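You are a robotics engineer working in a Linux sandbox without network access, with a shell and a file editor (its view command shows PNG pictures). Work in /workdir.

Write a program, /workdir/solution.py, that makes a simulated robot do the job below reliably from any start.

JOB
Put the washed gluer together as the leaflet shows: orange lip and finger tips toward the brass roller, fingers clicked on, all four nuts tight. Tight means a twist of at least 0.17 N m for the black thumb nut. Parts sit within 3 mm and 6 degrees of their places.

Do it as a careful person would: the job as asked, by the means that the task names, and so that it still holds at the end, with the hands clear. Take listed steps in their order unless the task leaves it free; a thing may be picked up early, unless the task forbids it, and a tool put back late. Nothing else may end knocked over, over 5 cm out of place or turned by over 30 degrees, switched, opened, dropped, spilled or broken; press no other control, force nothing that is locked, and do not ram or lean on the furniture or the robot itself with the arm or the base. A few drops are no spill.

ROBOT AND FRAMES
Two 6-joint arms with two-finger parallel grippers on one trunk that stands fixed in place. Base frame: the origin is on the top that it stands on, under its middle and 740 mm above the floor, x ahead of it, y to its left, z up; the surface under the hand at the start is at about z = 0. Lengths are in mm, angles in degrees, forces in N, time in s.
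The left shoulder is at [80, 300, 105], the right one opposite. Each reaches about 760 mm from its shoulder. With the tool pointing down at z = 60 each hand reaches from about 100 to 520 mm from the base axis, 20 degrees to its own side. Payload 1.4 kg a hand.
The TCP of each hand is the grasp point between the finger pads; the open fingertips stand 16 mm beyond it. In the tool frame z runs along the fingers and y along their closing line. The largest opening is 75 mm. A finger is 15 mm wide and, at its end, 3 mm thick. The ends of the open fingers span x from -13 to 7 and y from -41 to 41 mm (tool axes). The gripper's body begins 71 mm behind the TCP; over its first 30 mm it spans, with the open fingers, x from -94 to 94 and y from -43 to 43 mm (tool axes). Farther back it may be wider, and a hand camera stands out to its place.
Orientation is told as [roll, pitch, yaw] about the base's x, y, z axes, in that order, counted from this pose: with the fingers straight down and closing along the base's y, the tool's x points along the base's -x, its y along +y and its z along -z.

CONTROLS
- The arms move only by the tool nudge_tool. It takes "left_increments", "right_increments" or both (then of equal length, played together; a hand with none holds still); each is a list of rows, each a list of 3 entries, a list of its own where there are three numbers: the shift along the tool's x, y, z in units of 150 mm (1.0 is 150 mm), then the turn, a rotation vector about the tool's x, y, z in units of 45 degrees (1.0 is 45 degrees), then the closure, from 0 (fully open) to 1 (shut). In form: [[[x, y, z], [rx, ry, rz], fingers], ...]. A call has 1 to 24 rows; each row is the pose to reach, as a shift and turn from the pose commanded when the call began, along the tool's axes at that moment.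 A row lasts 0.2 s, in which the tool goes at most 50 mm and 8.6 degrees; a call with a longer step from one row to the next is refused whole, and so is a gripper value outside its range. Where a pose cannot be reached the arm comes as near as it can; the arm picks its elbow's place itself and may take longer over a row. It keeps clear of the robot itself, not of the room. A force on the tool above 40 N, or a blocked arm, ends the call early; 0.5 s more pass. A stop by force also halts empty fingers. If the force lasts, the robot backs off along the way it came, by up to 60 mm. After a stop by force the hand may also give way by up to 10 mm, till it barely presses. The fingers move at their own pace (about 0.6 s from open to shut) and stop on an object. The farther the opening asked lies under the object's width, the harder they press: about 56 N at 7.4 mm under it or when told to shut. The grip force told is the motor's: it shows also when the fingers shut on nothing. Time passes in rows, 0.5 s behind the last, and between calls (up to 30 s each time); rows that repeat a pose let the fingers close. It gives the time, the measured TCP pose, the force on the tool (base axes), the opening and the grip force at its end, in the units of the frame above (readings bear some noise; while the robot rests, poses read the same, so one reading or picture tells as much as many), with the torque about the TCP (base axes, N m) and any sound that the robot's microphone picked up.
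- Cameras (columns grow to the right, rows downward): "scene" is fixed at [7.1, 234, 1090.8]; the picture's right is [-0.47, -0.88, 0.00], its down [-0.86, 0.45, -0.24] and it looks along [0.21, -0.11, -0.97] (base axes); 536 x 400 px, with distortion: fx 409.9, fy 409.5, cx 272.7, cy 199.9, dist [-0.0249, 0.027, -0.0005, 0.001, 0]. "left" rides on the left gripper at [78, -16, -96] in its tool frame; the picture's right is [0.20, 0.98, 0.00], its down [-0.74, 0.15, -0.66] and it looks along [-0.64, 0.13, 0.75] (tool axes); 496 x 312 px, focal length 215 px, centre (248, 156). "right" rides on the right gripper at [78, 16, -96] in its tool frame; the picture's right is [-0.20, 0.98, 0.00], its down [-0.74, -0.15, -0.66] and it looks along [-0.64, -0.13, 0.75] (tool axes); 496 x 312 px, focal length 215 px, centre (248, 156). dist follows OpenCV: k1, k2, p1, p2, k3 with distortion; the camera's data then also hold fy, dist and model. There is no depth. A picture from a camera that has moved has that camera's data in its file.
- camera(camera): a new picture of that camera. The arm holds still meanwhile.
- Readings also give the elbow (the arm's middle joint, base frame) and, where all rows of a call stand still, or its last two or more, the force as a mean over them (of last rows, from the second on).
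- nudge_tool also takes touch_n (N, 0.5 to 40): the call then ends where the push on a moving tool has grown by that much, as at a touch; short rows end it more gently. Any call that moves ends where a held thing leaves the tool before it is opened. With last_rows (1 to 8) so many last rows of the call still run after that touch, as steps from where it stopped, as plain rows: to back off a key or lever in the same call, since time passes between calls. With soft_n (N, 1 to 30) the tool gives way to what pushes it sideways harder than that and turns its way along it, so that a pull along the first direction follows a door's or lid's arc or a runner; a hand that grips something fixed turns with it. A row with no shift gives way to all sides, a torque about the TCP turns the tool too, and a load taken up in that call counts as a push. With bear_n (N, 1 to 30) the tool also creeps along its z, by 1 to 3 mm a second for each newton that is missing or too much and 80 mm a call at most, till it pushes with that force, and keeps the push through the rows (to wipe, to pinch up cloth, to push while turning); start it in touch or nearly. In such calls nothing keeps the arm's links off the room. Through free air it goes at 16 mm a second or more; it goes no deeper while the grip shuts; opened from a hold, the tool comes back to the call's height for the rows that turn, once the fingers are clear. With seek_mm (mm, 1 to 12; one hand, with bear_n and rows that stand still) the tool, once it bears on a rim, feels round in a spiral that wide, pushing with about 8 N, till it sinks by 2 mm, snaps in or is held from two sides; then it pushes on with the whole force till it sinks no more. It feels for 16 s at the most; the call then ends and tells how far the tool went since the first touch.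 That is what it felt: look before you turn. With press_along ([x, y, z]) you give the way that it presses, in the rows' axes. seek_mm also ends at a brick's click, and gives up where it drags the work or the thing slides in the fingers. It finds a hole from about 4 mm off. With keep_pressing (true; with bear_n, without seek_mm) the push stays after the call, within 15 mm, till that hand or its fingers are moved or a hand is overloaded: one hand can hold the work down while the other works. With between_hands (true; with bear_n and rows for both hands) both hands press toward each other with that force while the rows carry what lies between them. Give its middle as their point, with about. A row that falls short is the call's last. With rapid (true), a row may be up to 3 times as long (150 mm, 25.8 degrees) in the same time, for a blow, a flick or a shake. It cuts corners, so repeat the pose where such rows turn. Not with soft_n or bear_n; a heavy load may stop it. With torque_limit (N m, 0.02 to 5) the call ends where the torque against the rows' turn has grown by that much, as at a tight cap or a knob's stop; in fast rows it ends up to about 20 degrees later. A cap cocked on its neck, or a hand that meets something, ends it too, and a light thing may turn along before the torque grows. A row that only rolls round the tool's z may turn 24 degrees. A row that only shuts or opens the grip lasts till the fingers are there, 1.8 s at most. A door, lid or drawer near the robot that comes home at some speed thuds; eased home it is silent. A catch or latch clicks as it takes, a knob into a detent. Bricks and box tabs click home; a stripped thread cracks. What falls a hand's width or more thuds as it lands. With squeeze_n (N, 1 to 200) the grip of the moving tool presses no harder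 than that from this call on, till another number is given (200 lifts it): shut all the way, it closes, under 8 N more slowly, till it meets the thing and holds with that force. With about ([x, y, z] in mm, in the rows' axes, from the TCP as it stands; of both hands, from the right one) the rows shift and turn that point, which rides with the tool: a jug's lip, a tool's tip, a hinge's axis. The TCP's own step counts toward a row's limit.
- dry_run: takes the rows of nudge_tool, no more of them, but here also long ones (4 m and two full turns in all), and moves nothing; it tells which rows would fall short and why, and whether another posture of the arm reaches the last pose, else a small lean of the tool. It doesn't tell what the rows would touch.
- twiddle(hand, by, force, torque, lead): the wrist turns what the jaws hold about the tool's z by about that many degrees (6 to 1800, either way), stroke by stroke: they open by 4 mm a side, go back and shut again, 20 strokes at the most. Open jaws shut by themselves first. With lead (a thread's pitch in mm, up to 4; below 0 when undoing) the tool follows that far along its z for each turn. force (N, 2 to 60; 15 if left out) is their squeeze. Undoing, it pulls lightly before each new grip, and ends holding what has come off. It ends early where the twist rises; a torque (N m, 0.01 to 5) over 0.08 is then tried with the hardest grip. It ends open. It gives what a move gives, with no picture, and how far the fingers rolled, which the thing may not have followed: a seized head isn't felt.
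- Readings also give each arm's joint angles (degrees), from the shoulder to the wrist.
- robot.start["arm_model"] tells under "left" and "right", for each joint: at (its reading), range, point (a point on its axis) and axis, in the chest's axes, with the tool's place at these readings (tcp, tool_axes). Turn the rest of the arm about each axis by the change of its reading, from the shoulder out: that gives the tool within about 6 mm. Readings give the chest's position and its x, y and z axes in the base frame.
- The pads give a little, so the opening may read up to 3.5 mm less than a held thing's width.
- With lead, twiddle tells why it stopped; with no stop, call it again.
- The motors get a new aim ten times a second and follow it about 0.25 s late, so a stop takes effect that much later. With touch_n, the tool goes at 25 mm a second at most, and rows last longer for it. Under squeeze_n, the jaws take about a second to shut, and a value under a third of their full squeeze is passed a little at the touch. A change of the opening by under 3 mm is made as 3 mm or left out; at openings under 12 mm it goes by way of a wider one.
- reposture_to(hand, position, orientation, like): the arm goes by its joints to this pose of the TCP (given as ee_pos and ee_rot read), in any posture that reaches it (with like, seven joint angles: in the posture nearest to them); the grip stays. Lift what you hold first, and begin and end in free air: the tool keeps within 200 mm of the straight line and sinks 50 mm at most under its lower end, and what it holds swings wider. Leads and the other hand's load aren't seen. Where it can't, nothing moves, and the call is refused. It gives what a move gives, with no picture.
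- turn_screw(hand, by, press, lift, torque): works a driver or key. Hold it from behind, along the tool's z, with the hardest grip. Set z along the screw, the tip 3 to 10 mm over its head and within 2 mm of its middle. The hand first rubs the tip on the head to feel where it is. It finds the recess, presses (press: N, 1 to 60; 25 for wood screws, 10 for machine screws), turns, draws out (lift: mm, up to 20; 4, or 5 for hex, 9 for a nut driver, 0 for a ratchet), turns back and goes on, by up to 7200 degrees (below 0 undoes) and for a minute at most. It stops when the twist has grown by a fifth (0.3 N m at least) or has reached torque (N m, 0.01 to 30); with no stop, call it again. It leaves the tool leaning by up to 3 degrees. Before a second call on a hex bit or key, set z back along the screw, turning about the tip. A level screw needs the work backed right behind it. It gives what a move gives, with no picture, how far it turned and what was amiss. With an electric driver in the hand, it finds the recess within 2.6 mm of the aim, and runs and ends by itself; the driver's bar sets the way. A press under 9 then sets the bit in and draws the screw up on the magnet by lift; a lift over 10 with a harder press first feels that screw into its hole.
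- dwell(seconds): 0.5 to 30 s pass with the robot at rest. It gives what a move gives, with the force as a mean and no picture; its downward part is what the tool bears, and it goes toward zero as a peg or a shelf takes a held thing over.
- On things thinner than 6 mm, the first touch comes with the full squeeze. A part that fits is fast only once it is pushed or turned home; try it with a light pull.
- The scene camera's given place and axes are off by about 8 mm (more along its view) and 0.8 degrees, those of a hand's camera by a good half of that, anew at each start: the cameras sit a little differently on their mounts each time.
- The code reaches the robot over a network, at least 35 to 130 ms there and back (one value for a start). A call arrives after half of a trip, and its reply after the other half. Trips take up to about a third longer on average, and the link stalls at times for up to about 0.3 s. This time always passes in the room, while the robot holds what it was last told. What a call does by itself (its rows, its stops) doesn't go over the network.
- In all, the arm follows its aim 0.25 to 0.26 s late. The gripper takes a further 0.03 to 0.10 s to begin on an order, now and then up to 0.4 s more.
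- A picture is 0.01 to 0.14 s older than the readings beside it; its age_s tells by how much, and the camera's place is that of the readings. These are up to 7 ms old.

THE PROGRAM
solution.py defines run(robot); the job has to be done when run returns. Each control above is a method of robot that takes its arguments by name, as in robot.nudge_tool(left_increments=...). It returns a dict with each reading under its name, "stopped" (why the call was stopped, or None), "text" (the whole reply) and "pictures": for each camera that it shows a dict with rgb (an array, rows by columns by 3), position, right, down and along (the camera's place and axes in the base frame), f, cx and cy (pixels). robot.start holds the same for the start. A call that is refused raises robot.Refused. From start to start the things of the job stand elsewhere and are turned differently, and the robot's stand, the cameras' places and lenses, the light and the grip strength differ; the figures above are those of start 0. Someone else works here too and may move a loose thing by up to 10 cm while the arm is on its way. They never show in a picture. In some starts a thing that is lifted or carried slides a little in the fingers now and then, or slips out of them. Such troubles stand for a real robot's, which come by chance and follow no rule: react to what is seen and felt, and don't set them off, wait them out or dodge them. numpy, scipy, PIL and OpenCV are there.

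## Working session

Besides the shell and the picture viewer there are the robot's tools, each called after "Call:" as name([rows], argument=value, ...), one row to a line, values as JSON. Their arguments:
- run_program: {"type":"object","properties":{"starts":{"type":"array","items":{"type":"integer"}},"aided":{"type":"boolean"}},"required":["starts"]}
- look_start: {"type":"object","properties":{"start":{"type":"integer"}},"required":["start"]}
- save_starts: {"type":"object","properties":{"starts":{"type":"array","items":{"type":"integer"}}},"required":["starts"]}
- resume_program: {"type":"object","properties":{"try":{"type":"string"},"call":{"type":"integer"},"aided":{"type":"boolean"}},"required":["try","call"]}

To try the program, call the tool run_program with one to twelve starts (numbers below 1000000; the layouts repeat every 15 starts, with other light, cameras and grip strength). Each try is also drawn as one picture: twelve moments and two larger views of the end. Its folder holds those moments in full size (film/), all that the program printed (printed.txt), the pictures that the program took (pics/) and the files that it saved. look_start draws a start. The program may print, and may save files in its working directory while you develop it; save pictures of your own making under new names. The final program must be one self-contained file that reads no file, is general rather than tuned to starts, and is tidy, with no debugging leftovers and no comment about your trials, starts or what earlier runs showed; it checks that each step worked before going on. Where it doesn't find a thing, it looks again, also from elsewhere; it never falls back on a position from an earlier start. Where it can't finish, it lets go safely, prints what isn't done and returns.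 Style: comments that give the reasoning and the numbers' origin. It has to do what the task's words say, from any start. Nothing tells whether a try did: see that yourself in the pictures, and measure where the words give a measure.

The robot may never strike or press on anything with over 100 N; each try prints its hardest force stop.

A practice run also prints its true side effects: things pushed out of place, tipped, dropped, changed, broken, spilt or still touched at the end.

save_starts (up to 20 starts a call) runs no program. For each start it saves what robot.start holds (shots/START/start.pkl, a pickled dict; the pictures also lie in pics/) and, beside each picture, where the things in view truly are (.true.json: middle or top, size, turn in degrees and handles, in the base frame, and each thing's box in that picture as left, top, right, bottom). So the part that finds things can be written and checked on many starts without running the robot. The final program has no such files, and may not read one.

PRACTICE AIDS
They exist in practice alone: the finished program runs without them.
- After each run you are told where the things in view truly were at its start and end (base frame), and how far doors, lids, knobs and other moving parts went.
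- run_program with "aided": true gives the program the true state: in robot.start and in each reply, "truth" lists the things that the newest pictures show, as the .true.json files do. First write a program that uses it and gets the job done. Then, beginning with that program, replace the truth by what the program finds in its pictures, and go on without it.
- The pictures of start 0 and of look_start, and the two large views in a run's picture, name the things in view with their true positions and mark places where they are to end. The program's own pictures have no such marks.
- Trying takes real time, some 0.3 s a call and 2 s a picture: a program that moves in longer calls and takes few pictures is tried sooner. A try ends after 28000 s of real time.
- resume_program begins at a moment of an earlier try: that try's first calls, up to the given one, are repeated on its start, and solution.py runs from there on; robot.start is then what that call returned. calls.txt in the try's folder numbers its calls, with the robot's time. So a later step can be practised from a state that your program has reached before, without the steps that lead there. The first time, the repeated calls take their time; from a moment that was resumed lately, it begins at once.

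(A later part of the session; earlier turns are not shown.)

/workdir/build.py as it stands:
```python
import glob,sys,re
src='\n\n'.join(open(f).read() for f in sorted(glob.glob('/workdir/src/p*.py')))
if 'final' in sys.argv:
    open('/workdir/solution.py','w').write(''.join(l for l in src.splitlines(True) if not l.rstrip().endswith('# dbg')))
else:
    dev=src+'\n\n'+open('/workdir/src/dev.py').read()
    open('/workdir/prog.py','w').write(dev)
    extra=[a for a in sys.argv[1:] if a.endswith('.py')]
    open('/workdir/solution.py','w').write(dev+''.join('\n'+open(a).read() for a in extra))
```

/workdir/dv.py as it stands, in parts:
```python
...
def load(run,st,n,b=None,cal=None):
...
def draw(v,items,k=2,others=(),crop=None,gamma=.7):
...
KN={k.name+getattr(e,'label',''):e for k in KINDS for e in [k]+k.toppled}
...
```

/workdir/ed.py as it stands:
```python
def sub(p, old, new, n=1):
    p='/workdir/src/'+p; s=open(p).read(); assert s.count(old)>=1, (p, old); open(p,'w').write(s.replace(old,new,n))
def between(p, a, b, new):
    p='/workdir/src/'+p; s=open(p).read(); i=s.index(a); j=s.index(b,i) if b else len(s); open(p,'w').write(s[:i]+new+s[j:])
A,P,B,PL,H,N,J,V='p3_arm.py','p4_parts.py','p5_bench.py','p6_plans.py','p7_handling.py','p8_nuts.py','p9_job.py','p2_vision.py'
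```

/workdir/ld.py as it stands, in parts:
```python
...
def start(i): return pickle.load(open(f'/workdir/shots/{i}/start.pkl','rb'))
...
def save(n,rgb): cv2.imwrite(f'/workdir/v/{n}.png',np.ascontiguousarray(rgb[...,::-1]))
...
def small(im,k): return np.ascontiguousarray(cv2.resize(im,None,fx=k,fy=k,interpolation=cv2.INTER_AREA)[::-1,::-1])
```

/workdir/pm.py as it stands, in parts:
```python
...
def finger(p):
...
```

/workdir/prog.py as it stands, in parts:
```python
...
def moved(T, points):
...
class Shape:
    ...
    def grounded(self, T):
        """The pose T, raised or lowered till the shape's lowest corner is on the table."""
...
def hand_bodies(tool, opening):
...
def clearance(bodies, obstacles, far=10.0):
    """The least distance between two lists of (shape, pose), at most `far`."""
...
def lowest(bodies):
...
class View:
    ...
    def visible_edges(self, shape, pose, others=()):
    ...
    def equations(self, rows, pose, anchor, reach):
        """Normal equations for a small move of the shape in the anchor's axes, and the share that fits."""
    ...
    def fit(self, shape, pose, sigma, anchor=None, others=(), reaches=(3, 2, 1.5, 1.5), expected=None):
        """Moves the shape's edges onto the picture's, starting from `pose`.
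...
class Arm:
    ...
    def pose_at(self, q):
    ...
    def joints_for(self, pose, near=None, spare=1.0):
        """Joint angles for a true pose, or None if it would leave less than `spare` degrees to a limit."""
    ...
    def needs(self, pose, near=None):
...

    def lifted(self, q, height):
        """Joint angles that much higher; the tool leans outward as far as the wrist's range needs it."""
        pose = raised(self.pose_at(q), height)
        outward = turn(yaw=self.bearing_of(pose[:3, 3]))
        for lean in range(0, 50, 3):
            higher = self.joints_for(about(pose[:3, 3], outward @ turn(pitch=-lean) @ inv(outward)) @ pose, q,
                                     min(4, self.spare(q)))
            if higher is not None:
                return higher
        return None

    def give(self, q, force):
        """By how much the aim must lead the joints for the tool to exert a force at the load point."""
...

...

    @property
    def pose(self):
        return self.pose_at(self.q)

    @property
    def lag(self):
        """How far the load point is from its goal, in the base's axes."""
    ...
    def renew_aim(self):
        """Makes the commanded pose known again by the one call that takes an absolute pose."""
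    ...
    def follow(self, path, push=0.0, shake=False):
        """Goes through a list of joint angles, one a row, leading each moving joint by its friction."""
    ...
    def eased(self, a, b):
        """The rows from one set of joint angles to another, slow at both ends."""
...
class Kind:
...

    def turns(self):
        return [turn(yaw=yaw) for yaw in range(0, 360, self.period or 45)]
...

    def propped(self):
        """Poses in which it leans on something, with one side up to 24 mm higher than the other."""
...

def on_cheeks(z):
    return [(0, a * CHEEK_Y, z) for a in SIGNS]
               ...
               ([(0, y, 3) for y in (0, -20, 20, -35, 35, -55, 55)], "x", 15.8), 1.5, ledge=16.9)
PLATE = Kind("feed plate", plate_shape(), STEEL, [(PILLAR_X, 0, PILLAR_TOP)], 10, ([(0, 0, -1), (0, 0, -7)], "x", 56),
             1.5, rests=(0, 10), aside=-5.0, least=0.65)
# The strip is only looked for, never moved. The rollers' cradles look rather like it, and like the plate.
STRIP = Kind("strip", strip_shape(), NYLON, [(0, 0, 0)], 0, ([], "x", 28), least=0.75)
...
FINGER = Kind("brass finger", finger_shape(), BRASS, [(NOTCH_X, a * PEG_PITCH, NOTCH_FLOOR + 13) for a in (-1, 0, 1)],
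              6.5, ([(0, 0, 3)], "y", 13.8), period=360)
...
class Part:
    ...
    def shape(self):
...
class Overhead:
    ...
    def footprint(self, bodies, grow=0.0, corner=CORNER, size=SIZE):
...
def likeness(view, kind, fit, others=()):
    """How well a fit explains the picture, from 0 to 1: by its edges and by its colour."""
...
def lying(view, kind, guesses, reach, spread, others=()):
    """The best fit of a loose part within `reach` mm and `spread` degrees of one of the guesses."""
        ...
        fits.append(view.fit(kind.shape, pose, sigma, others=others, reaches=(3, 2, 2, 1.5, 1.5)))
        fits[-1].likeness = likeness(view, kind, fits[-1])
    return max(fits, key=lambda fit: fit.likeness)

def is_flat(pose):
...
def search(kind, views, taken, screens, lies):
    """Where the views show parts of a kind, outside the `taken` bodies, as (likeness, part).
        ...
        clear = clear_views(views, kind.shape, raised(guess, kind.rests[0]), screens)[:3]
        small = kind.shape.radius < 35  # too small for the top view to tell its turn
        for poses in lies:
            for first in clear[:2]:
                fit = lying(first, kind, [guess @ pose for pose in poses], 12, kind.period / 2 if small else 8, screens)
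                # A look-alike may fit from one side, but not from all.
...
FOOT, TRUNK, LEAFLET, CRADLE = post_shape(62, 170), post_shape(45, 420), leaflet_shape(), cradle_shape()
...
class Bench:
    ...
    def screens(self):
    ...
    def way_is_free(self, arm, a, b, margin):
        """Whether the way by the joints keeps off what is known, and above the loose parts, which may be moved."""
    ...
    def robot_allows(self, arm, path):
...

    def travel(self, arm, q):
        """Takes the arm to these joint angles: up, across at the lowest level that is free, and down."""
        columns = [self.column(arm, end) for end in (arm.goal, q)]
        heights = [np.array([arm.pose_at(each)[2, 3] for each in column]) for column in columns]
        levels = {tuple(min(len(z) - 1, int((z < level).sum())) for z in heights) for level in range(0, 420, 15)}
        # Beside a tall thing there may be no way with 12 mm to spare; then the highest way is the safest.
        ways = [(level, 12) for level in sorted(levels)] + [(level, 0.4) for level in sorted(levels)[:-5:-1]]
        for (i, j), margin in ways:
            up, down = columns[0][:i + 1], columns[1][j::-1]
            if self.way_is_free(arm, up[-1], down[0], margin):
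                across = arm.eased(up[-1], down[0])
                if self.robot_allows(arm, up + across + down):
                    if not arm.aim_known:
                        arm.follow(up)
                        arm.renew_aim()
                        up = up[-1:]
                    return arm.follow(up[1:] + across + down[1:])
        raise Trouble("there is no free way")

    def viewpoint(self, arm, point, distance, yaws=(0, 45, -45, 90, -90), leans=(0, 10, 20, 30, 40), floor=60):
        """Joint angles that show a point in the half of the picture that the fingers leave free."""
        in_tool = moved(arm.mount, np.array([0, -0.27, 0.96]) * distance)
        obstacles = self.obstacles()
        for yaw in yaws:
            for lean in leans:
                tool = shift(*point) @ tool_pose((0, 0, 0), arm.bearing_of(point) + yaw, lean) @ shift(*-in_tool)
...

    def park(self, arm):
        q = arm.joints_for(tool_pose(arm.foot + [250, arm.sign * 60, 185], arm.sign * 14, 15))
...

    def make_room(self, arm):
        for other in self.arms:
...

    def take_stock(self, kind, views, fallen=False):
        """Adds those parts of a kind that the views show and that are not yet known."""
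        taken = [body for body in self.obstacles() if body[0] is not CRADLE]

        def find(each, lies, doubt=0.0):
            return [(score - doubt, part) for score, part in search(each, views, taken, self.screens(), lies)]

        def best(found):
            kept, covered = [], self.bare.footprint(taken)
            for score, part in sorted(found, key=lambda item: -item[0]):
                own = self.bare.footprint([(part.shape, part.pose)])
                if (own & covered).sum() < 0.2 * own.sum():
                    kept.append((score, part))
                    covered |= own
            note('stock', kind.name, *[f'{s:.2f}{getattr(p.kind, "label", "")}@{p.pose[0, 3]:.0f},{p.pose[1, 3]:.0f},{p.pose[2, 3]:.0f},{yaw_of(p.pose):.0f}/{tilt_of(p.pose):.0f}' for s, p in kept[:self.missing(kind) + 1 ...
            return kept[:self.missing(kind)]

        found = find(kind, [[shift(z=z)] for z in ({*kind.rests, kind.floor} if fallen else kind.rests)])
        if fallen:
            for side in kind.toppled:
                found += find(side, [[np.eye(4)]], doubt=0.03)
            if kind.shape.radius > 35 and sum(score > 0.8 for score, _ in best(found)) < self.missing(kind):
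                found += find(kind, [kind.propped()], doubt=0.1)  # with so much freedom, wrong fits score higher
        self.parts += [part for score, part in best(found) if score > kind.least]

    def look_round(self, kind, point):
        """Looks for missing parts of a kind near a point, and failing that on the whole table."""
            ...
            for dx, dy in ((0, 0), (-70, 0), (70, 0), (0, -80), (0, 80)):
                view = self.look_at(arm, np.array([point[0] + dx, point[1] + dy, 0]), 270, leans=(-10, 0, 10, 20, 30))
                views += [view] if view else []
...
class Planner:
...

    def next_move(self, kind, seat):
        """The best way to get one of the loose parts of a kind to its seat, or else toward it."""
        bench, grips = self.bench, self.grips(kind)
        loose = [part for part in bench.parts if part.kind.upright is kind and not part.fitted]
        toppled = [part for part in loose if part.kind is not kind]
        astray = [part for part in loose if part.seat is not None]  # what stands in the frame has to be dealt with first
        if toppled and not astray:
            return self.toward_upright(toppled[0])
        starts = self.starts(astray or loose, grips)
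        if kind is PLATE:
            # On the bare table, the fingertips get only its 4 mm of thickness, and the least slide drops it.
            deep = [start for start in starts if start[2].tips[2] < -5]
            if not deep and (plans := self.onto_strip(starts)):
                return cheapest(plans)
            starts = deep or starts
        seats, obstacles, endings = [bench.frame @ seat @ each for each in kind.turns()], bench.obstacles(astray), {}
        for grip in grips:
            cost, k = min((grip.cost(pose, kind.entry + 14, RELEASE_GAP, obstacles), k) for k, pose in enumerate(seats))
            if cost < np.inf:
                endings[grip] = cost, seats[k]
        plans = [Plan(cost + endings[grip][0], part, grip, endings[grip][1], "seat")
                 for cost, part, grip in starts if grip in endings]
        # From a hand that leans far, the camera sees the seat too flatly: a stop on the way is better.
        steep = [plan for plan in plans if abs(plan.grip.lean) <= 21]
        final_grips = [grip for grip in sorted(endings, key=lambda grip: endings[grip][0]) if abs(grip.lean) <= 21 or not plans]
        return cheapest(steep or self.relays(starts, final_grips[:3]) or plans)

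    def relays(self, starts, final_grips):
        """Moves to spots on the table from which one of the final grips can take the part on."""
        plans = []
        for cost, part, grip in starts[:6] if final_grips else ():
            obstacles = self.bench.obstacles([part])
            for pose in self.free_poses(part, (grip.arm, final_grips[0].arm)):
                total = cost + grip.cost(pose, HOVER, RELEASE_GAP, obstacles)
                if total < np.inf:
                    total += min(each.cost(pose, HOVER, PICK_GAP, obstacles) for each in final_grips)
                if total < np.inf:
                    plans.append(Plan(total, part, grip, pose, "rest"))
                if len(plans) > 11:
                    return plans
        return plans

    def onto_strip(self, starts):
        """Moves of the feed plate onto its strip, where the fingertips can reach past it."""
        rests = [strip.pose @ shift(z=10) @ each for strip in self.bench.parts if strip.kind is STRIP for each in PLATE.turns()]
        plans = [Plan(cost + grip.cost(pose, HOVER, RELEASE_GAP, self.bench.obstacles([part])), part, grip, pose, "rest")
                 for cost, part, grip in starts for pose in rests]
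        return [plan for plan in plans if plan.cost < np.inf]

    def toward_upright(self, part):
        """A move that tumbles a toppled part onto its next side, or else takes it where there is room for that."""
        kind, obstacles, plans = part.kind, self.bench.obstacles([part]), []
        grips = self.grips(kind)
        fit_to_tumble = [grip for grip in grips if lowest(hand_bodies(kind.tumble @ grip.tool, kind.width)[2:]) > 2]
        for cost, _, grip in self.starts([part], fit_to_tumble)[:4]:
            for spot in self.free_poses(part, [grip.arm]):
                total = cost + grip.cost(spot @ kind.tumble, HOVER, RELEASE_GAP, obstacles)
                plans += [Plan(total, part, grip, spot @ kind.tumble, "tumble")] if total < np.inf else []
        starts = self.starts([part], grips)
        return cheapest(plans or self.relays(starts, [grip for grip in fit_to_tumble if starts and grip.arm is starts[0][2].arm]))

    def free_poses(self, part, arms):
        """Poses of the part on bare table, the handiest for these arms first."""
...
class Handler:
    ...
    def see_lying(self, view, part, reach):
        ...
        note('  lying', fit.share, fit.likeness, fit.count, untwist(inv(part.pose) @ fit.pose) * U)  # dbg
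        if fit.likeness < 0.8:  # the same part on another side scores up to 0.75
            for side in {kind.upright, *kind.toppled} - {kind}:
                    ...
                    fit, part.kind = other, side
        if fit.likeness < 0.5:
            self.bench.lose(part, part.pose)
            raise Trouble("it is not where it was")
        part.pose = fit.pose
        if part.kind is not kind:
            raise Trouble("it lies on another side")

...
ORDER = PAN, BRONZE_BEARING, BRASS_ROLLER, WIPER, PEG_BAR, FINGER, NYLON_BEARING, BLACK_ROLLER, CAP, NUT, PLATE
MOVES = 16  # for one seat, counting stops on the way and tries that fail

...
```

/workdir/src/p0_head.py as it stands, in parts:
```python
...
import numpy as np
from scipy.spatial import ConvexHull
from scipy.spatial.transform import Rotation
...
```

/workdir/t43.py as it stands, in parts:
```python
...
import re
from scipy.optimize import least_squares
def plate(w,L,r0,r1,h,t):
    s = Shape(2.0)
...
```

View /workdir/v/a.png

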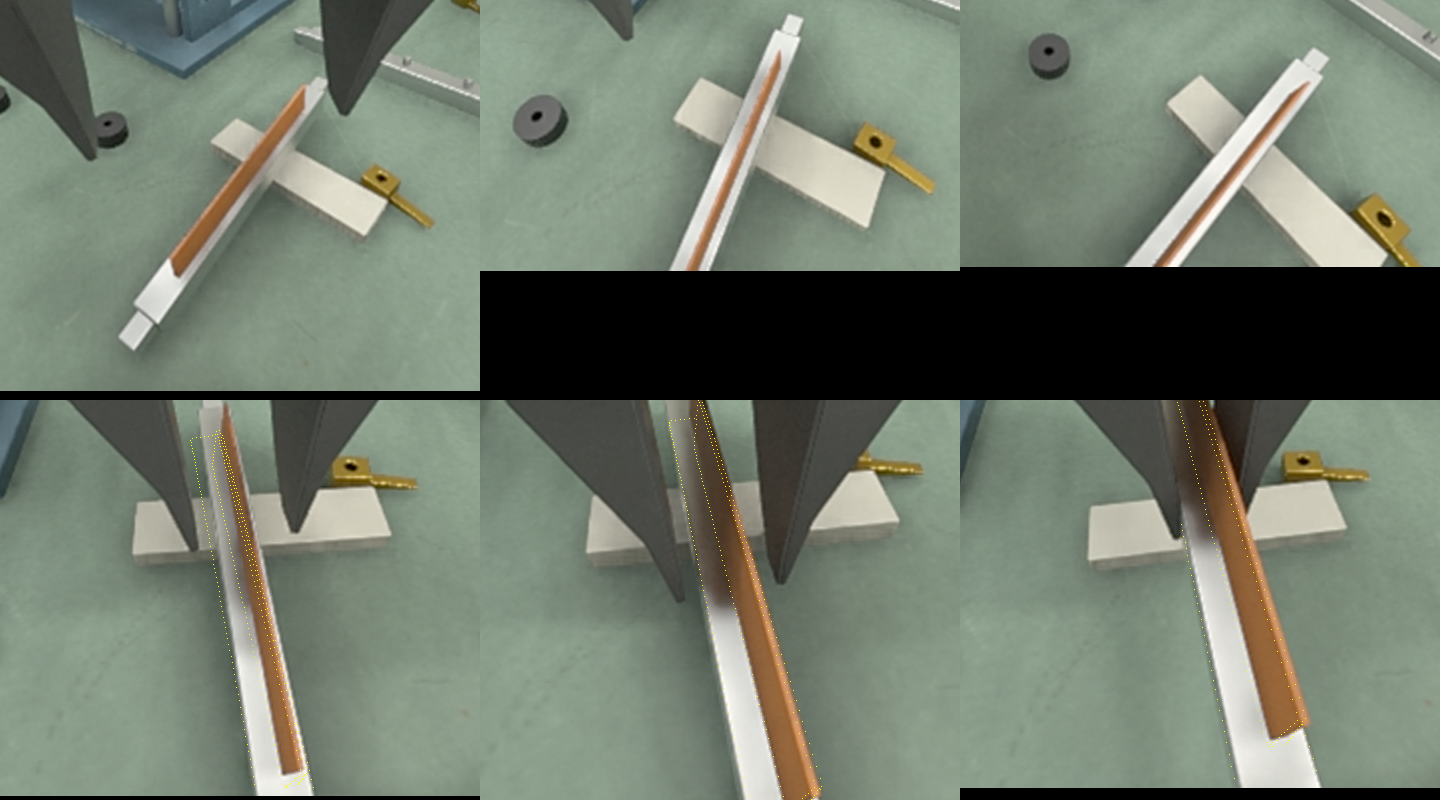

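```bash
cd /workdir && export OMP_NUM_THREADS=1 OPENBLAS_NUM_THREADS=1 && cp -r src src_v4 && python3 - <<'EOF'
from ed import *
sub('p0_head.py',"from scipy.spatial import ConvexHull","from scipy.optimize import least_squares\nfrom scipy.spatial import ConvexHull")
between(A,"    def lifted(self, q, height):","    def give(",'''    def lifted(self, q, height):
        """Joint angles that much higher, or None; the tool leans as far as the joints' ranges need it."""
        pose, spare = raised(self.pose_at(q), height), min(4, self.spare(q))
        higher = self.joints_for(pose, q, spare)
        if higher is not None:
            return higher
        low, high = (self.limits + [spare - 0.01, 0.01 - spare]).T
        nearest = least_squares(lambda each: untwist(inv(pose) @ self.pose_at(each)) * [1, 1, 1, 10, 10, 10], q,
                                bounds=(low, high))
        return nearest.x if norm(nearest.fun[:3]) < 2 else None

''')
between(B,"    def travel(self, arm, q):","    def viewpoint(",'''    def travel(self, arm, q):
        """Takes the arm to these joint angles: up, across at the lowest level that is free, and down."""
        columns = [self.column(arm, end) for end in (arm.goal, q)]
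        heights = [np.array([arm.pose_at(each)[2, 3] for each in column]) for column in columns]
        levels = sorted({tuple(min(len(z) - 1, int((z < level).sum())) for z in heights) for level in range(0, 420, 15)})
        # Beside a tall thing there may be no way with 12 mm to spare; then the highest way is the safest.
        ways = [(level, 12, False) for level in levels]
        ways += [(level, 0.4, detour) for detour in (False, True) for level in levels[:-5:-1]]
        for (i, j), margin, detour in ways:
            up, down = columns[0][:i + 1], columns[1][j::-1]
            stops = [up[-1], down[0]]
            if detour:  # the arm swings round and rolls the hand while it is bent as when parked
                stops[1:1] = [np.r_[stop[0], self.parked(arm)[1:5], stop[5]] for stop in stops]
            if all(self.way_is_free(arm, a, b, margin) for a, b in zip(stops, stops[1:])):
                across = [each for a, b in zip(stops, stops[1:]) for each in arm.eased(a, b)]
                if self.robot_allows(arm, up + across + down):
                    if not arm.aim_known:
                        arm.follow(up)
                        arm.renew_aim()
                        up = up[-1:]
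                    note('  DETOUR') if detour else None  # dbg
                    return arm.follow(up[1:] + across + down[1:])
        raise Trouble("there is no free way")

''')
between(B,"    def park(self, arm):","    def make_room(",'''    def parked(self, arm):
        return arm.needs(tool_pose(arm.foot + [250, arm.sign * 60, 185], arm.sign * 14, 15))

    def park(self, arm):
        if abs(self.parked(arm) - arm.goal).max() > 5:
            self.travel(arm, self.parked(arm))

''')
between(B,"    def take_stock(self","    def look_round(",'''    def take_stock(self, kind, views, fallen=False):
        """Adds those parts of a kind that the views show and that are not yet known."""
        taken = [body for body in self.obstacles() if body[0] not in (CRADLE, STRIP.shape)]  # these two bear parts

        def best(found):
            kept, covered = [], self.bare.footprint(taken)
            for score, part in sorted(found, key=lambda item: -item[0]):
                own = self.bare.footprint([(part.shape, part.pose)])
                if (own & covered).sum() < 0.3 * own.sum():
                    kept.append((score, part))
                    covered |= own
            note('stock', kind.name, *[f'{s:.2f}{getattr(p.kind, "label", "")}@{p.pose[0, 3]:.0f},{p.pose[1, 3]:.0f},{p.pose[2, 3]:.0f},{yaw_of(p.pose):.0f}/{tilt_of(p.pose):.0f}' for s, p in kept[:self.missing(kind) + 1]])  # dbg
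            return kept[:self.missing(kind)]

        def find(side, lies):
            return search(side, views, taken, self.screens(), lies)

        if fallen:
            found = [each for side in kind.sides() for each in find(side, side.flat())]
            if sum(score > 0.8 for score, _ in best(found)) < self.missing(kind):
                found += [each for side in kind.sides() for each in find(side, side.propped())]
        else:
            found = find(kind, [[shift(z=z)] for z in kind.rests])
        self.parts += [part for score, part in best(found) if score > kind.least]

''')
sub(B,"0]), 270, leans=(-10, 0, 10, 20, 30))","0]), 250 + kind.shape.radius / 2,\n                                    leans=(-10, 0, 10, 20, 30))")
between(P,"    def propped(self):","def on_cheeks",'''    def sides(self):
        return [self.upright] + self.upright.toppled

    def flat(self):
        """The ways in which it may lie flat over a spot on the table; each is a list of poses."""
        return [[shift(z=z)] for z in {*self.rests, self.floor}]

    def propped(self):
        """The same for leaning on something: a finger with its tip, a long part with one side up to 24 mm higher."""
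        if self.upright is FINGER and self.shape.half[0] > 15:
            return [[self.shape.grounded(turn(pitch=pitch)) for pitch in (10, 20, 30, 40)]]
        if self.shape.radius < 35:
            return []
        rolls, pitches = (np.degrees(np.arctan(np.arange(-24, 25, 6) / max(40, 2 * self.shape.half[k]))) for k in (1, 0))
        pitches = [0] if self.floor else pitches  # a roller looks the same at any pitch
        return [[raised(self.shape.grounded(turn(roll, pitch)), z)
                 for roll in rolls for pitch in pitches for z in (0, 7, 14) if roll or pitch]]


''')
sub(P,"([(0, 0, -1), (0, 0, -7)], \"x\", 56),\n             1.5,","\n             ([(0, y, z) for y in (0, -45, 45) for z in (-1, -7)], \"x\", 56), 1.5,")
sub(P,"PILLAR_TOP)], 10, \n","PILLAR_TOP)], 10,\n")
sub(P,"        fits[-1].likeness = likeness(view, kind, fits[-1])\n","        # The unusual is doubted: with more lies to choose from, wrong fits score higher.\n        fits[-1].likeness = likeness(view, kind, fits[-1]) - 0.03 * (kind is not kind.upright) - 0.05 * (not is_flat(pose))\n")
sub(P,"fit = lying(first, kind, [guess @ pose for pose in poses], 12, kind.period / 2 if small else 8, screens)","fit = lying(first, kind, [guess @ pose for pose in poses], 12, kind.unsure, screens)")
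sub(P,"        small = kind.shape.radius < 35  # too small for the top view to tell its turn\n","")
sub(P,"    def turns(self):",'''    @property
    def unsure(self):
        """By how much a rough look leaves its turn open: altogether, if it is small."""
        return self.period / 2 if self.shape.radius < 35 else 8

    def turns(self):''')
between(H,"        if fit.likeness < 0.8:  # the same part","        if fit.likeness < 0.5:",'''        if fit.likeness < 0.8 and kind.toppled:  # the same part on another side scores up to 0.75
            spots, flat = [shift(*fit.pose[:2, 3]) @ turn(yaw=yaw_of(fit.pose) + yaw) for yaw in (0, 180)], fit
            for side in kind.sides():
                for poses in side.flat() + (side.propped() if kind.upright is FINGER else []):
                    other = lying(view, side, [spot @ pose for spot in spots for pose in poses], 12, min(90, side.unsure), others)
                    note('  side', getattr(side, 'label', 'up'), other.likeness, tilt_of(other.pose))  # dbg
                    if other.likeness > max(0.72, flat.likeness + 0.1, fit.likeness):
                        fit, part.kind = other, side
''')
sub(H,'''        part.pose = fit.pose
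        if part.kind is not kind:
            raise Trouble("it lies on another side")''','''        part.pose, was = fit.pose, part.pose
        if part.kind is not kind or gap(part.pose, was)[1] > 20:
            raise Trouble("it lies otherwise than it seemed")''')
sub(H,"spots, flat = [shift(*fit.pose[:2, 3]) @ turn(yaw=yaw_of(fit.pose) + yaw) for yaw in (0, 180)], fit","spots, first = [shift(*fit.pose[:2, 3]) @ turn(yaw=yaw_of(fit.pose) + yaw) for yaw in (0, 180)], fit")
sub(H,"flat.likeness + 0.1","first.likeness + 0.1")
between(PL,"    def next_move(self, kind, seat):","    def relays(",'''    def next_move(self, kind, seat):
        """The best way to get one of the loose parts of a kind to its seat, or else toward it."""
        bench = self.bench
        loose = [part for part in bench.parts if part.kind.upright is kind and not part.fitted]
        astray = [part for part in loose if part.seat is not None]  # what stands in the frame has to be dealt with first
        fallen = [part for part in loose if part.kind is not kind or kind is FINGER and not is_flat(part.pose)]
        if fallen and not astray:
            return self.toward_upright(fallen[0])
        starts = self.starts(astray or loose, self.grips(kind))
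        if kind is PLATE:
            # On the bare table, the fingertips get only its 4 mm of thickness, and the least slide drops it.
            # On its strip they reach past it.
            deep = [start for start in starts if start[2].tips[2] < -5]
            if not deep and not astray:
                with suppress(Trouble):
                    return self.toward(starts, [part.pose @ shift(z=10) for part in bench.parts if part.kind is STRIP], "rest")
            starts = deep or starts
        return self.toward(starts, [bench.frame @ seat], "seat")

    def toward(self, starts, places, purpose):
        """The best move from one of the starts to one of the places, or to a stop on the way there."""
        if not starts or not places:
            raise Trouble("there is no way to take it there")
        kind, endings = starts[0][1].kind, {}
        poses = [place @ each for place in places for each in kind.turns()]
        obstacles = self.bench.obstacles([part for _, part, _ in starts if part.seat is not None or kind.count == 1])
        rise = kind.entry + 14 if purpose == "seat" else HOVER
        for grip in self.grips(kind):
            cost, k = min((grip.cost(pose, rise, RELEASE_GAP, obstacles), k) for k, pose in enumerate(poses))
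            if cost < np.inf:
                endings[grip.key] = cost, poses[k], grip
        plans = [Plan(cost + endings[grip.key][0], part, grip, endings[grip.key][1], purpose)
                 for cost, part, grip in starts if grip.key in endings]
        # From a hand that leans far, the camera sees the seat too flatly: a stop on the way is better.
        steep = [plan for plan in plans if abs(plan.grip.lean) <= 21 or purpose == "rest"]
        final_grips = [grip for _, _, grip in sorted(endings.values(), key=lambda ending: ending[0])
                       if abs(grip.lean) <= 21 or not plans]
        return cheapest(steep or self.relays(starts, final_grips) or plans)

''')
between(PL,"    def relays(","    def free_poses(",'''    def relays(self, starts, final_grips):
        """Moves to spots on the table from which one of the first of the final grips can take the part on."""
        plans = []
        final_grips = [grip for grip in final_grips if grip.tips[2] + grip.kind.floor > -5][:3]
        for cost, part, grip in starts[:6] if final_grips else ():
            obstacles = self.bench.obstacles([part])
            for pose in self.free_poses(part, (grip.arm, final_grips[0].arm)):
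                total = cost + grip.cost(pose, HOVER, RELEASE_GAP, obstacles)
                if total < np.inf:
                    total += min(each.cost(pose, HOVER, PICK_GAP, obstacles) for each in final_grips)
                if total < np.inf:
                    plans.append(Plan(total, part, grip, pose, "rest"))
                if len(plans) > 11:
                    return plans
        return plans

    def toward_upright(self, part):
        """A move that tumbles a toppled part onto its next side, or else lays it flat where there is room for that."""
        kind, obstacles, plans = part.kind, self.bench.obstacles([part]), []
        grips = self.grips(kind)
        starts = self.starts([part], grips)
        if kind is kind.upright:
            next_grips = sorted(grips, key=lambda grip: abs(grip.lean))
        else:
            next_grips = [grip for grip in grips if lowest(hand_bodies(kind.tumble @ grip.tool, kind.width)[2:]) > 2]
            for cost, _, grip in [start for start in starts if start[2] in next_grips and is_flat(part.pose)][:4]:
                for spot in self.free_poses(part, [grip.arm]):
                    total = cost + grip.cost(spot @ kind.tumble, HOVER, RELEASE_GAP, obstacles)
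                    plans += [Plan(total, part, grip, spot @ kind.tumble, "tumble")] if total < np.inf else []
        return cheapest(plans or self.relays(starts, [grip for grip in next_grips if starts and grip.arm is starts[0][2].arm]))

''')
sub(J,"MOVES = 16 ","MOVES = 24 ")
EOF
python3 build.py; python3 t51.py 24 42 13 "brass finger" 89 93; python3 t51.py 25 45 19 "brass finger" 45 47;  python3 t51.py 25 43 19 "feed plate" 41 44;  python3 t51.py 25 49 19 "feed plate" 38 42; python3 t53.py | cut -c1-150
```

```text
stock brass finger 0.73(180, 0)@403,-75,-0,-108/0 0.35@384,219,-0,97/0
stock brass finger 0.82@404,-72,-1,-104/9 0.40@383,208,2,83/20
14.810277700424194
stock brass finger 0.77(-90, 0)@265,-209,0,171/0 0.38(0, 90)@307,235,0,77/0
stock brass finger 0.81(-90, 0)@265,-209,4,172/36 0.61@416,-113,5,32/32
14.106047630310059
stock feed plate 0.68@197,-179,10,-1/0
stock feed plate 0.91@199,-179,8,-1/18
19.0838143825531
stock feed plate 0.68@189,-115,10,4/0
stock feed plate 0.93@191,-113,5,4/14
18.78614830970764
[  6.8  15.4 121.   83.3  38.8 -64.1] [[-146.87  -88.     39.    -88.      2.67 -118.  ]
 [ 173.    117.37  174.35   87.39  178.    116.  ]]
[[  -0.75   -0.46   -0.48  197.71]
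 [  -0.63    0.25    0.74 -181.37]
 [  -0.22    0.85   -0.48   77.94]
 [   0.      0.      0.      1.  ]]
[(35, 10.0), (50, 10.0), (65, 10.0), (81, 10.0), (96, np.float64(9.6)), (112, 10.0), (128, 10.0), (143, 10.0), (159, 10.0), (175, 10.0), (190, 10.0), 
[  9.32  -8.86 135.81  62.21  66.14  62.14] [[-145.24  -87.95   39.39  -88.      3.66 -117.86]
 [ 173.    118.    175.     83.64  178.    118.  ]]
[ -4.29 -23.36 139.53  57.86  47.23 -86.13]
[(41, 10.0), (56, 10.0), (71, 10.0), (86, 10.0), (101, 10.0), (116, 10.0), (130, 10.0), (144, 10.0), (159, 10.0), (173, 10.0), (188, 10.0), (203, 10.0
[(45, 10.0), (60, 10.0), (75, 10.0), (90, 10.0), (105, 10.0), (120, 10.0), (135, 10.0), (150, 10.0), (164, 10.0), (179, 10.0), (194, 10.0), (209, 10.0
```

```bash
cd /workdir && export OMP_NUM_THREADS=1 OPENBLAS_NUM_THREADS=1 && python3 - <<'EOF'
from ed import *
sub(H,"                    if other.likeness > max(0.72, first.likeness + 0.1, fit.likeness):","                    borne = is_flat(other.pose) or clearance([(side.shape, other.pose)], others) < 4\n                    if borne and other.likeness > max(0.72, first.likeness + 0.1, fit.likeness):")
EOF
python3 build.py; cat > t54.py <<'EOF'
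"""see_lying on recorded close-ups"""
from t53 import *
import prog
L=[]; prog.note=lambda *a: L.append(' '.join(f'{x:.2f}' if isinstance(x,float) else str(x) for x in a if not isinstance(x,np.ndarray)).replace('  side ','').strip())
for run,st,left,n,near in ((24,42,13,102,(403,-75)),(24,42,13,103,(403,-75)),(25,45,19,48,(259,-208)),(25,45,19,49,(259,-208)),(25,45,19,50,(259,-208)),(25,45,19,53,(259,-208)),(25,45,19,54,(259,-208)),(25,45,19,59,(200,-180)),(25,45,19,60,(200,-180))):
    j,b,held=world(run,st,n,left); v=load(run,st,n)
    part=min((p for p in b.parts if p.kind.upright is FINGER and p.pose is not None),key=lambda p:norm(p.pose[:2,3]-near)); L.clear(); k0=getattr(part.kind,'label','up')
    try: j.handler.see_lying(v,part,7)
    except Trouble as t: L.append('T')
    print(st,n,k0,'->',getattr(part.kind,'label','up'),round(tilt_of(part.pose)),'|'.join(L))
EOF
python3 t54.py
```

```text
42 102 up -> up 0 lying 0.80 0.80 132|up 0.87 0.04|up 0.82 10.74|(90, 0) 0.58 0.04|(90, 0) 0.54 11.39|(-90, 0) 0.65 0.04|(-90, 0) 0.58 11.10|(180, 0) 0.78 0.04|(180, 0) 0.76 10.65|(0, 90) 0.41 0.05
42 103 up -> up 11 lying 0.66 0.66 130|up 0.74 0.03|up 0.82 11.49|(90, 0) 0.64 0.05|(90, 0) 0.63 11.59|(-90, 0) 0.69 0.06|(-90, 0) 0.55 11.98|(180, 0) 0.63 0.05|(180, 0) 0.66 11.36|(0, 90) 0.45 0.10
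45 48 (-90, 0) -> (-90, 0) 31 lying 0.72 0.69 137|up 0.77 0.09|up 0.71 31.19|(90, 0) 0.79 0.08|(90, 0) 0.64 30.85|(-90, 0) 0.84 0.08|(-90, 0) 0.91 31.07|(180, 0) 0.72 0.08|(180, 0) 0.56 5.58|(0, 90) 0.43 0.13|T
45 49 (90, 0) -> (-90, 0) 26 lying 0.66 0.63 136|up 0.58 0.03|up 0.62 29.18|(90, 0) 0.65 0.02|(90, 0) 0.61 39.83|(-90, 0) 0.66 0.05|(-90, 0) 0.78 26.19|(180, 0) 0.59 0.06|(180, 0) 0.55 13.76|(0, 90) 0.55 0.04|T
45 50 (90, 0) -> (-90, 0) 13 lying 0.73 0.70 132|up 0.66 0.02|up 0.76 19.87|(90, 0) 0.70 0.03|(90, 0) 0.72 12.16|(-90, 0) 0.71 0.02|(-90, 0) 0.81 12.72|(180, 0) 0.49 0.02|(180, 0) 0.66 11.94|(0, 90) 0.51 0.03|T
45 53 (90, 0) -> (-90, 0) 36 lying 0.70 0.67 113|up 0.69 0.06|up 0.66 20.10|(90, 0) 0.73 0.06|(90, 0) 0.62 41.43|(-90, 0) 0.73 0.05|(-90, 0) 0.89 36.05|(180, 0) 0.62 0.04|(180, 0) 0.57 7.97|(0, 90) 0.43 0.05|T
45 54 (90, 0) -> (-90, 0) 32 lying 0.61 0.58 104|up 0.49 0.03|up 0.65 32.67|(90, 0) 0.55 0.01|(90, 0) 0.44 12.24|(-90, 0) 0.54 0.01|(-90, 0) 0.76 32.14|(180, 0) 0.42 0.04|(180, 0) 0.57 32.82|(0, 90) 0.54 0.09|T
45 59 (90, 0) -> (0, 90) 0 lying 0.31 0.17 200|up 0.51 0.02|up 0.59 9.19|(90, 0) 0.52 0.02|(90, 0) 0.56 3.51|(-90, 0) 0.71 0.05|(-90, 0) 0.59 37.74|(180, 0) 0.43 0.02|(180, 0) 0.49 7.66|(0, 90) 0.86 0.17|T
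45 60 (0, 90) -> (0, 90) 0 lying 0.65 0.62 242|up 0.53 0.05|up 0.53 10.57|(90, 0) 0.59 0.06|(90, 0) 0.45 10.88|(-90, 0) 0.55 0.07|(-90, 0) 0.48 8.96|(180, 0) 0.49 0.03|(180, 0) 0.46 9.16|(0, 90) 0.80 0.14
```

```bash
cd /workdir && export OMP_NUM_THREADS=1 OPENBLAS_NUM_THREADS=1 && grep -v "   go\|frame\|pegs" runs/024_start42/notes.txt | sed -n '/step 13/,/557 p115/p' | cut -c1-130 | grep "==\|lying\|held\|sink\|push\|fitted\|TROUBLE\|stock" | head -50; python3 - <<'EOF'
from dv import *
ims=[]
for n in (86,87,88,94,95,96,97,100,102,103,104,108):
    v=load(24,42,n); w=v.d['world']
    c=moved(v.tool,(0,0,14))
    ims.append(draw(v,[],k=3,crop=(c,110,100)))
save('a',tiles(ims,4))
EOF
```

```text
[348 p85] == brass finger ('right', (0, 0, 3), 0, 21) True [403.94  22.55  56.8    0.     0.     1.33]
[352 p86]   lying 0.91 0.91 181 [ 2.36 -3.06 -0.06  0.   -0.05 -1.17]
[356 p87]   lying 0.80 0.80 181 [ 1.2  -0.06 -0.5   0.03  0.03  0.18]
[360 p88]   held  90/88 [ 0.07 -0.03 -0.02  0.03 -1.5  -0.17]
[362 p88] STOP right stopped in row 5 (right hand): the held thing left the tool; the commanded pose is now the measured one []
[362 p88] TROUBLE stopped in row 5 (right hand): the held thing left the tool; the commanded pose is now the measured one
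[380 p93] stock brass finger 0.72@403,-75,-0,-112 0.35@384,219,-0,97
[380 p93] == brass finger ('right', (0, 0, 3), 0, 21) True [403.94  22.55  56.8    0.     0.     1.33]
[384 p94]   lying 0.92 0.92 181 [ 1.07 -2.59  0.22  0.   -0.04 -0.82]
[387 p95]   lying 0.80 0.80 181 [ 0.85 -1.18 -0.1  -0.02 -0.    0.02]
[392 p96]   held  84/88 [-0.29 -0.36 -0.02 -0.19 -1.09 -0.21]
[396 p97]   held  82/92 [-0.22 -0.3  -0.03 -0.23 -1.11 -0.23]
[401 p98]   held  85/90 [-0.34 -0.26  0.01 -0.14 -0.77 -0.09]
[403 p99]   held  82/85 [-0.44 -0.22 -0.01 -0.17 -0.83 -0.14]
[409 p99]   sink -0.0,0.8,5.9 -0.1,1.1,5.8 0.1,0.6,5.6 -0.1,0.7,5.2
[412 p99]   sink
[422 p100]   push 13.00 True
[429 p101]   fitted 0.85 181 0.07
[429 p101] == brass finger ('right', (0, 0, 3), 180, 35) False [140.  20.   0.   0.   0. -60.]
[433 p102]   lying 0.80 0.80 132 [-4.91  1.23 -0.08 -0.01  0.01  3.5 ]
[435 p103]   lying 0.66 0.66 130 [-0.78  1.31  0.09  0.02 -0.   -1.55]
[439 p104]   held  68/78 [-0.11 -0.06 -0.01  0.09 -0.8   0.04]
[442 p105]   held  76/86 [-0.22 -0.15 -0.03  0.08 -0.48 -0.1 ]
[449 p105] == brass finger ('left', (0, 0, 3), 0, 7) True [402.93  66.03  56.8    0.     0.     1.33]
[456 p106]   lying 0.92 0.92 183 [ 5.29 -4.47 -0.17  0.07  0.   -0.71]
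[461 p107]   lying 0.79 0.79 182 [ 0.67 -0.04 -0.01 -0.04  0.02 -0.99]
[466 p108]   held SLID 61/72 [-0.89  0.09 -0.16  0.47 10.88  0.38]
[469 p109]   held  80/78 [ 0.02 -0.04  0.02 -0.14  0.07 -0.  ]
[473 p110]   held  76/80 [-0.04  0.2   0.02 -0.15  0.39  0.06]
[477 p111]   held  79/82 [-0.02  0.17  0.01 -0.26  0.23  0.01]
[479 p112]   held  74/79 [ 0.02  0.14  0.02 -0.12  0.09  0.04]
[484 p112]   sink -1.1,-0.1,2.6 -1.3,-0.5,2.2 -1.0,-0.0,2.0 -1.0,-0.1,1.7
[491 p112]   push 25.00 False
[519 p113]   push 34.00 False
[545 p114]   push 34.00 False
[557 p115]   fitted 0.62 170 0.38
```

View /workdir/v/a.png

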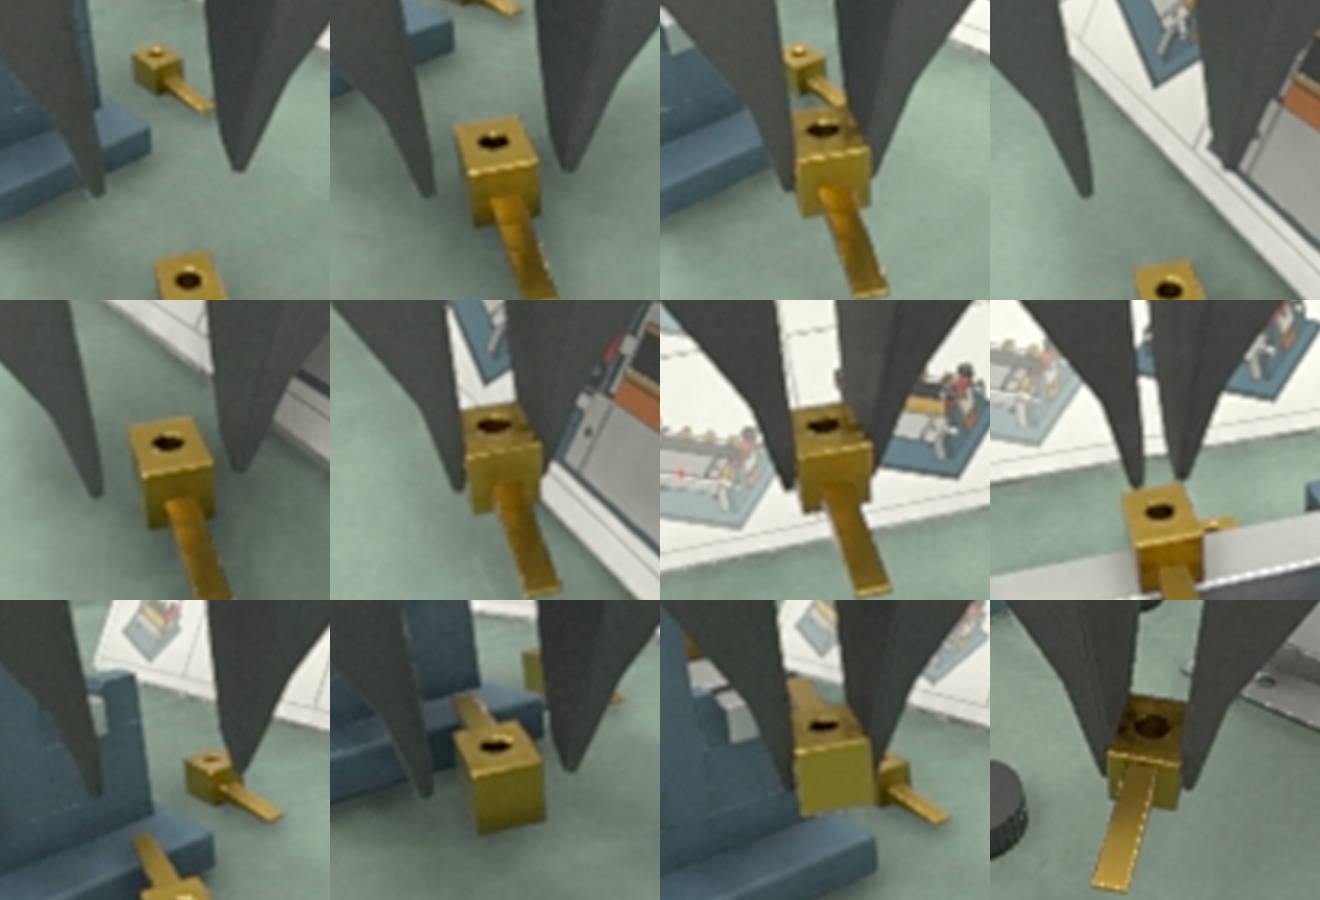

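```bash
cd /workdir && export OMP_NUM_THREADS=1 OPENBLAS_NUM_THREADS=1 && cat > t55.py <<'EOF'
from t53 import *
FL=KN['brass finger(180, 0)']; ims=[]
for run,st,left,n,near in ((24,42,13,106,(140,20)),(24,42,13,107,(140,20)),(24,42,13,86,None),(24,42,13,87,None),(24,42,13,94,None),(24,42,13,95,None)):
    j,b,held=world(run,st,n,left); v=load(run,st,n)
    part=min((p for p in b.parts if p.kind.upright is FINGER and p.pose is not None),key=lambda p:norm(p.pose[:2,3]-v.tool[:2,3]))
    out=[]
    for side in (FINGER,FL):
        f=lying(v,side,[part.pose],12,20,b.obstacles([part])); 
        rows=v.visible_edges(side.shape,f.pose); tip=rows[rows[:,0]<-8.95]
        out.append('%.2f tip %.2f (%d)'%(f.share,v.equations(tip,f.pose,f.pose,1.5)[2],len(tip)))
        if n>100: ims.append(draw(v,[(side.shape,f.pose)],k=5,crop=(f.pose[:3,3],80,110)))
    print(n,out)
save('a',tiles(ims,4))
EOF
python3 t55.py
```

```text
106 ['0.93 tip 0.87 (47)', '0.99 tip 0.97 (75)']
107 ['0.79 tip 0.68 (47)', '0.89 tip 0.93 (75)']
86 ['0.91 tip 0.96 (47)', '0.79 tip 0.68 (75)']
87 ['0.79 tip 0.94 (47)', '0.60 tip 0.25 (75)']
94 ['0.91 tip 0.96 (47)', '0.73 tip 0.59 (75)']
95 ['0.81 tip 0.83 (47)', '0.63 tip 0.37 (75)']
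```

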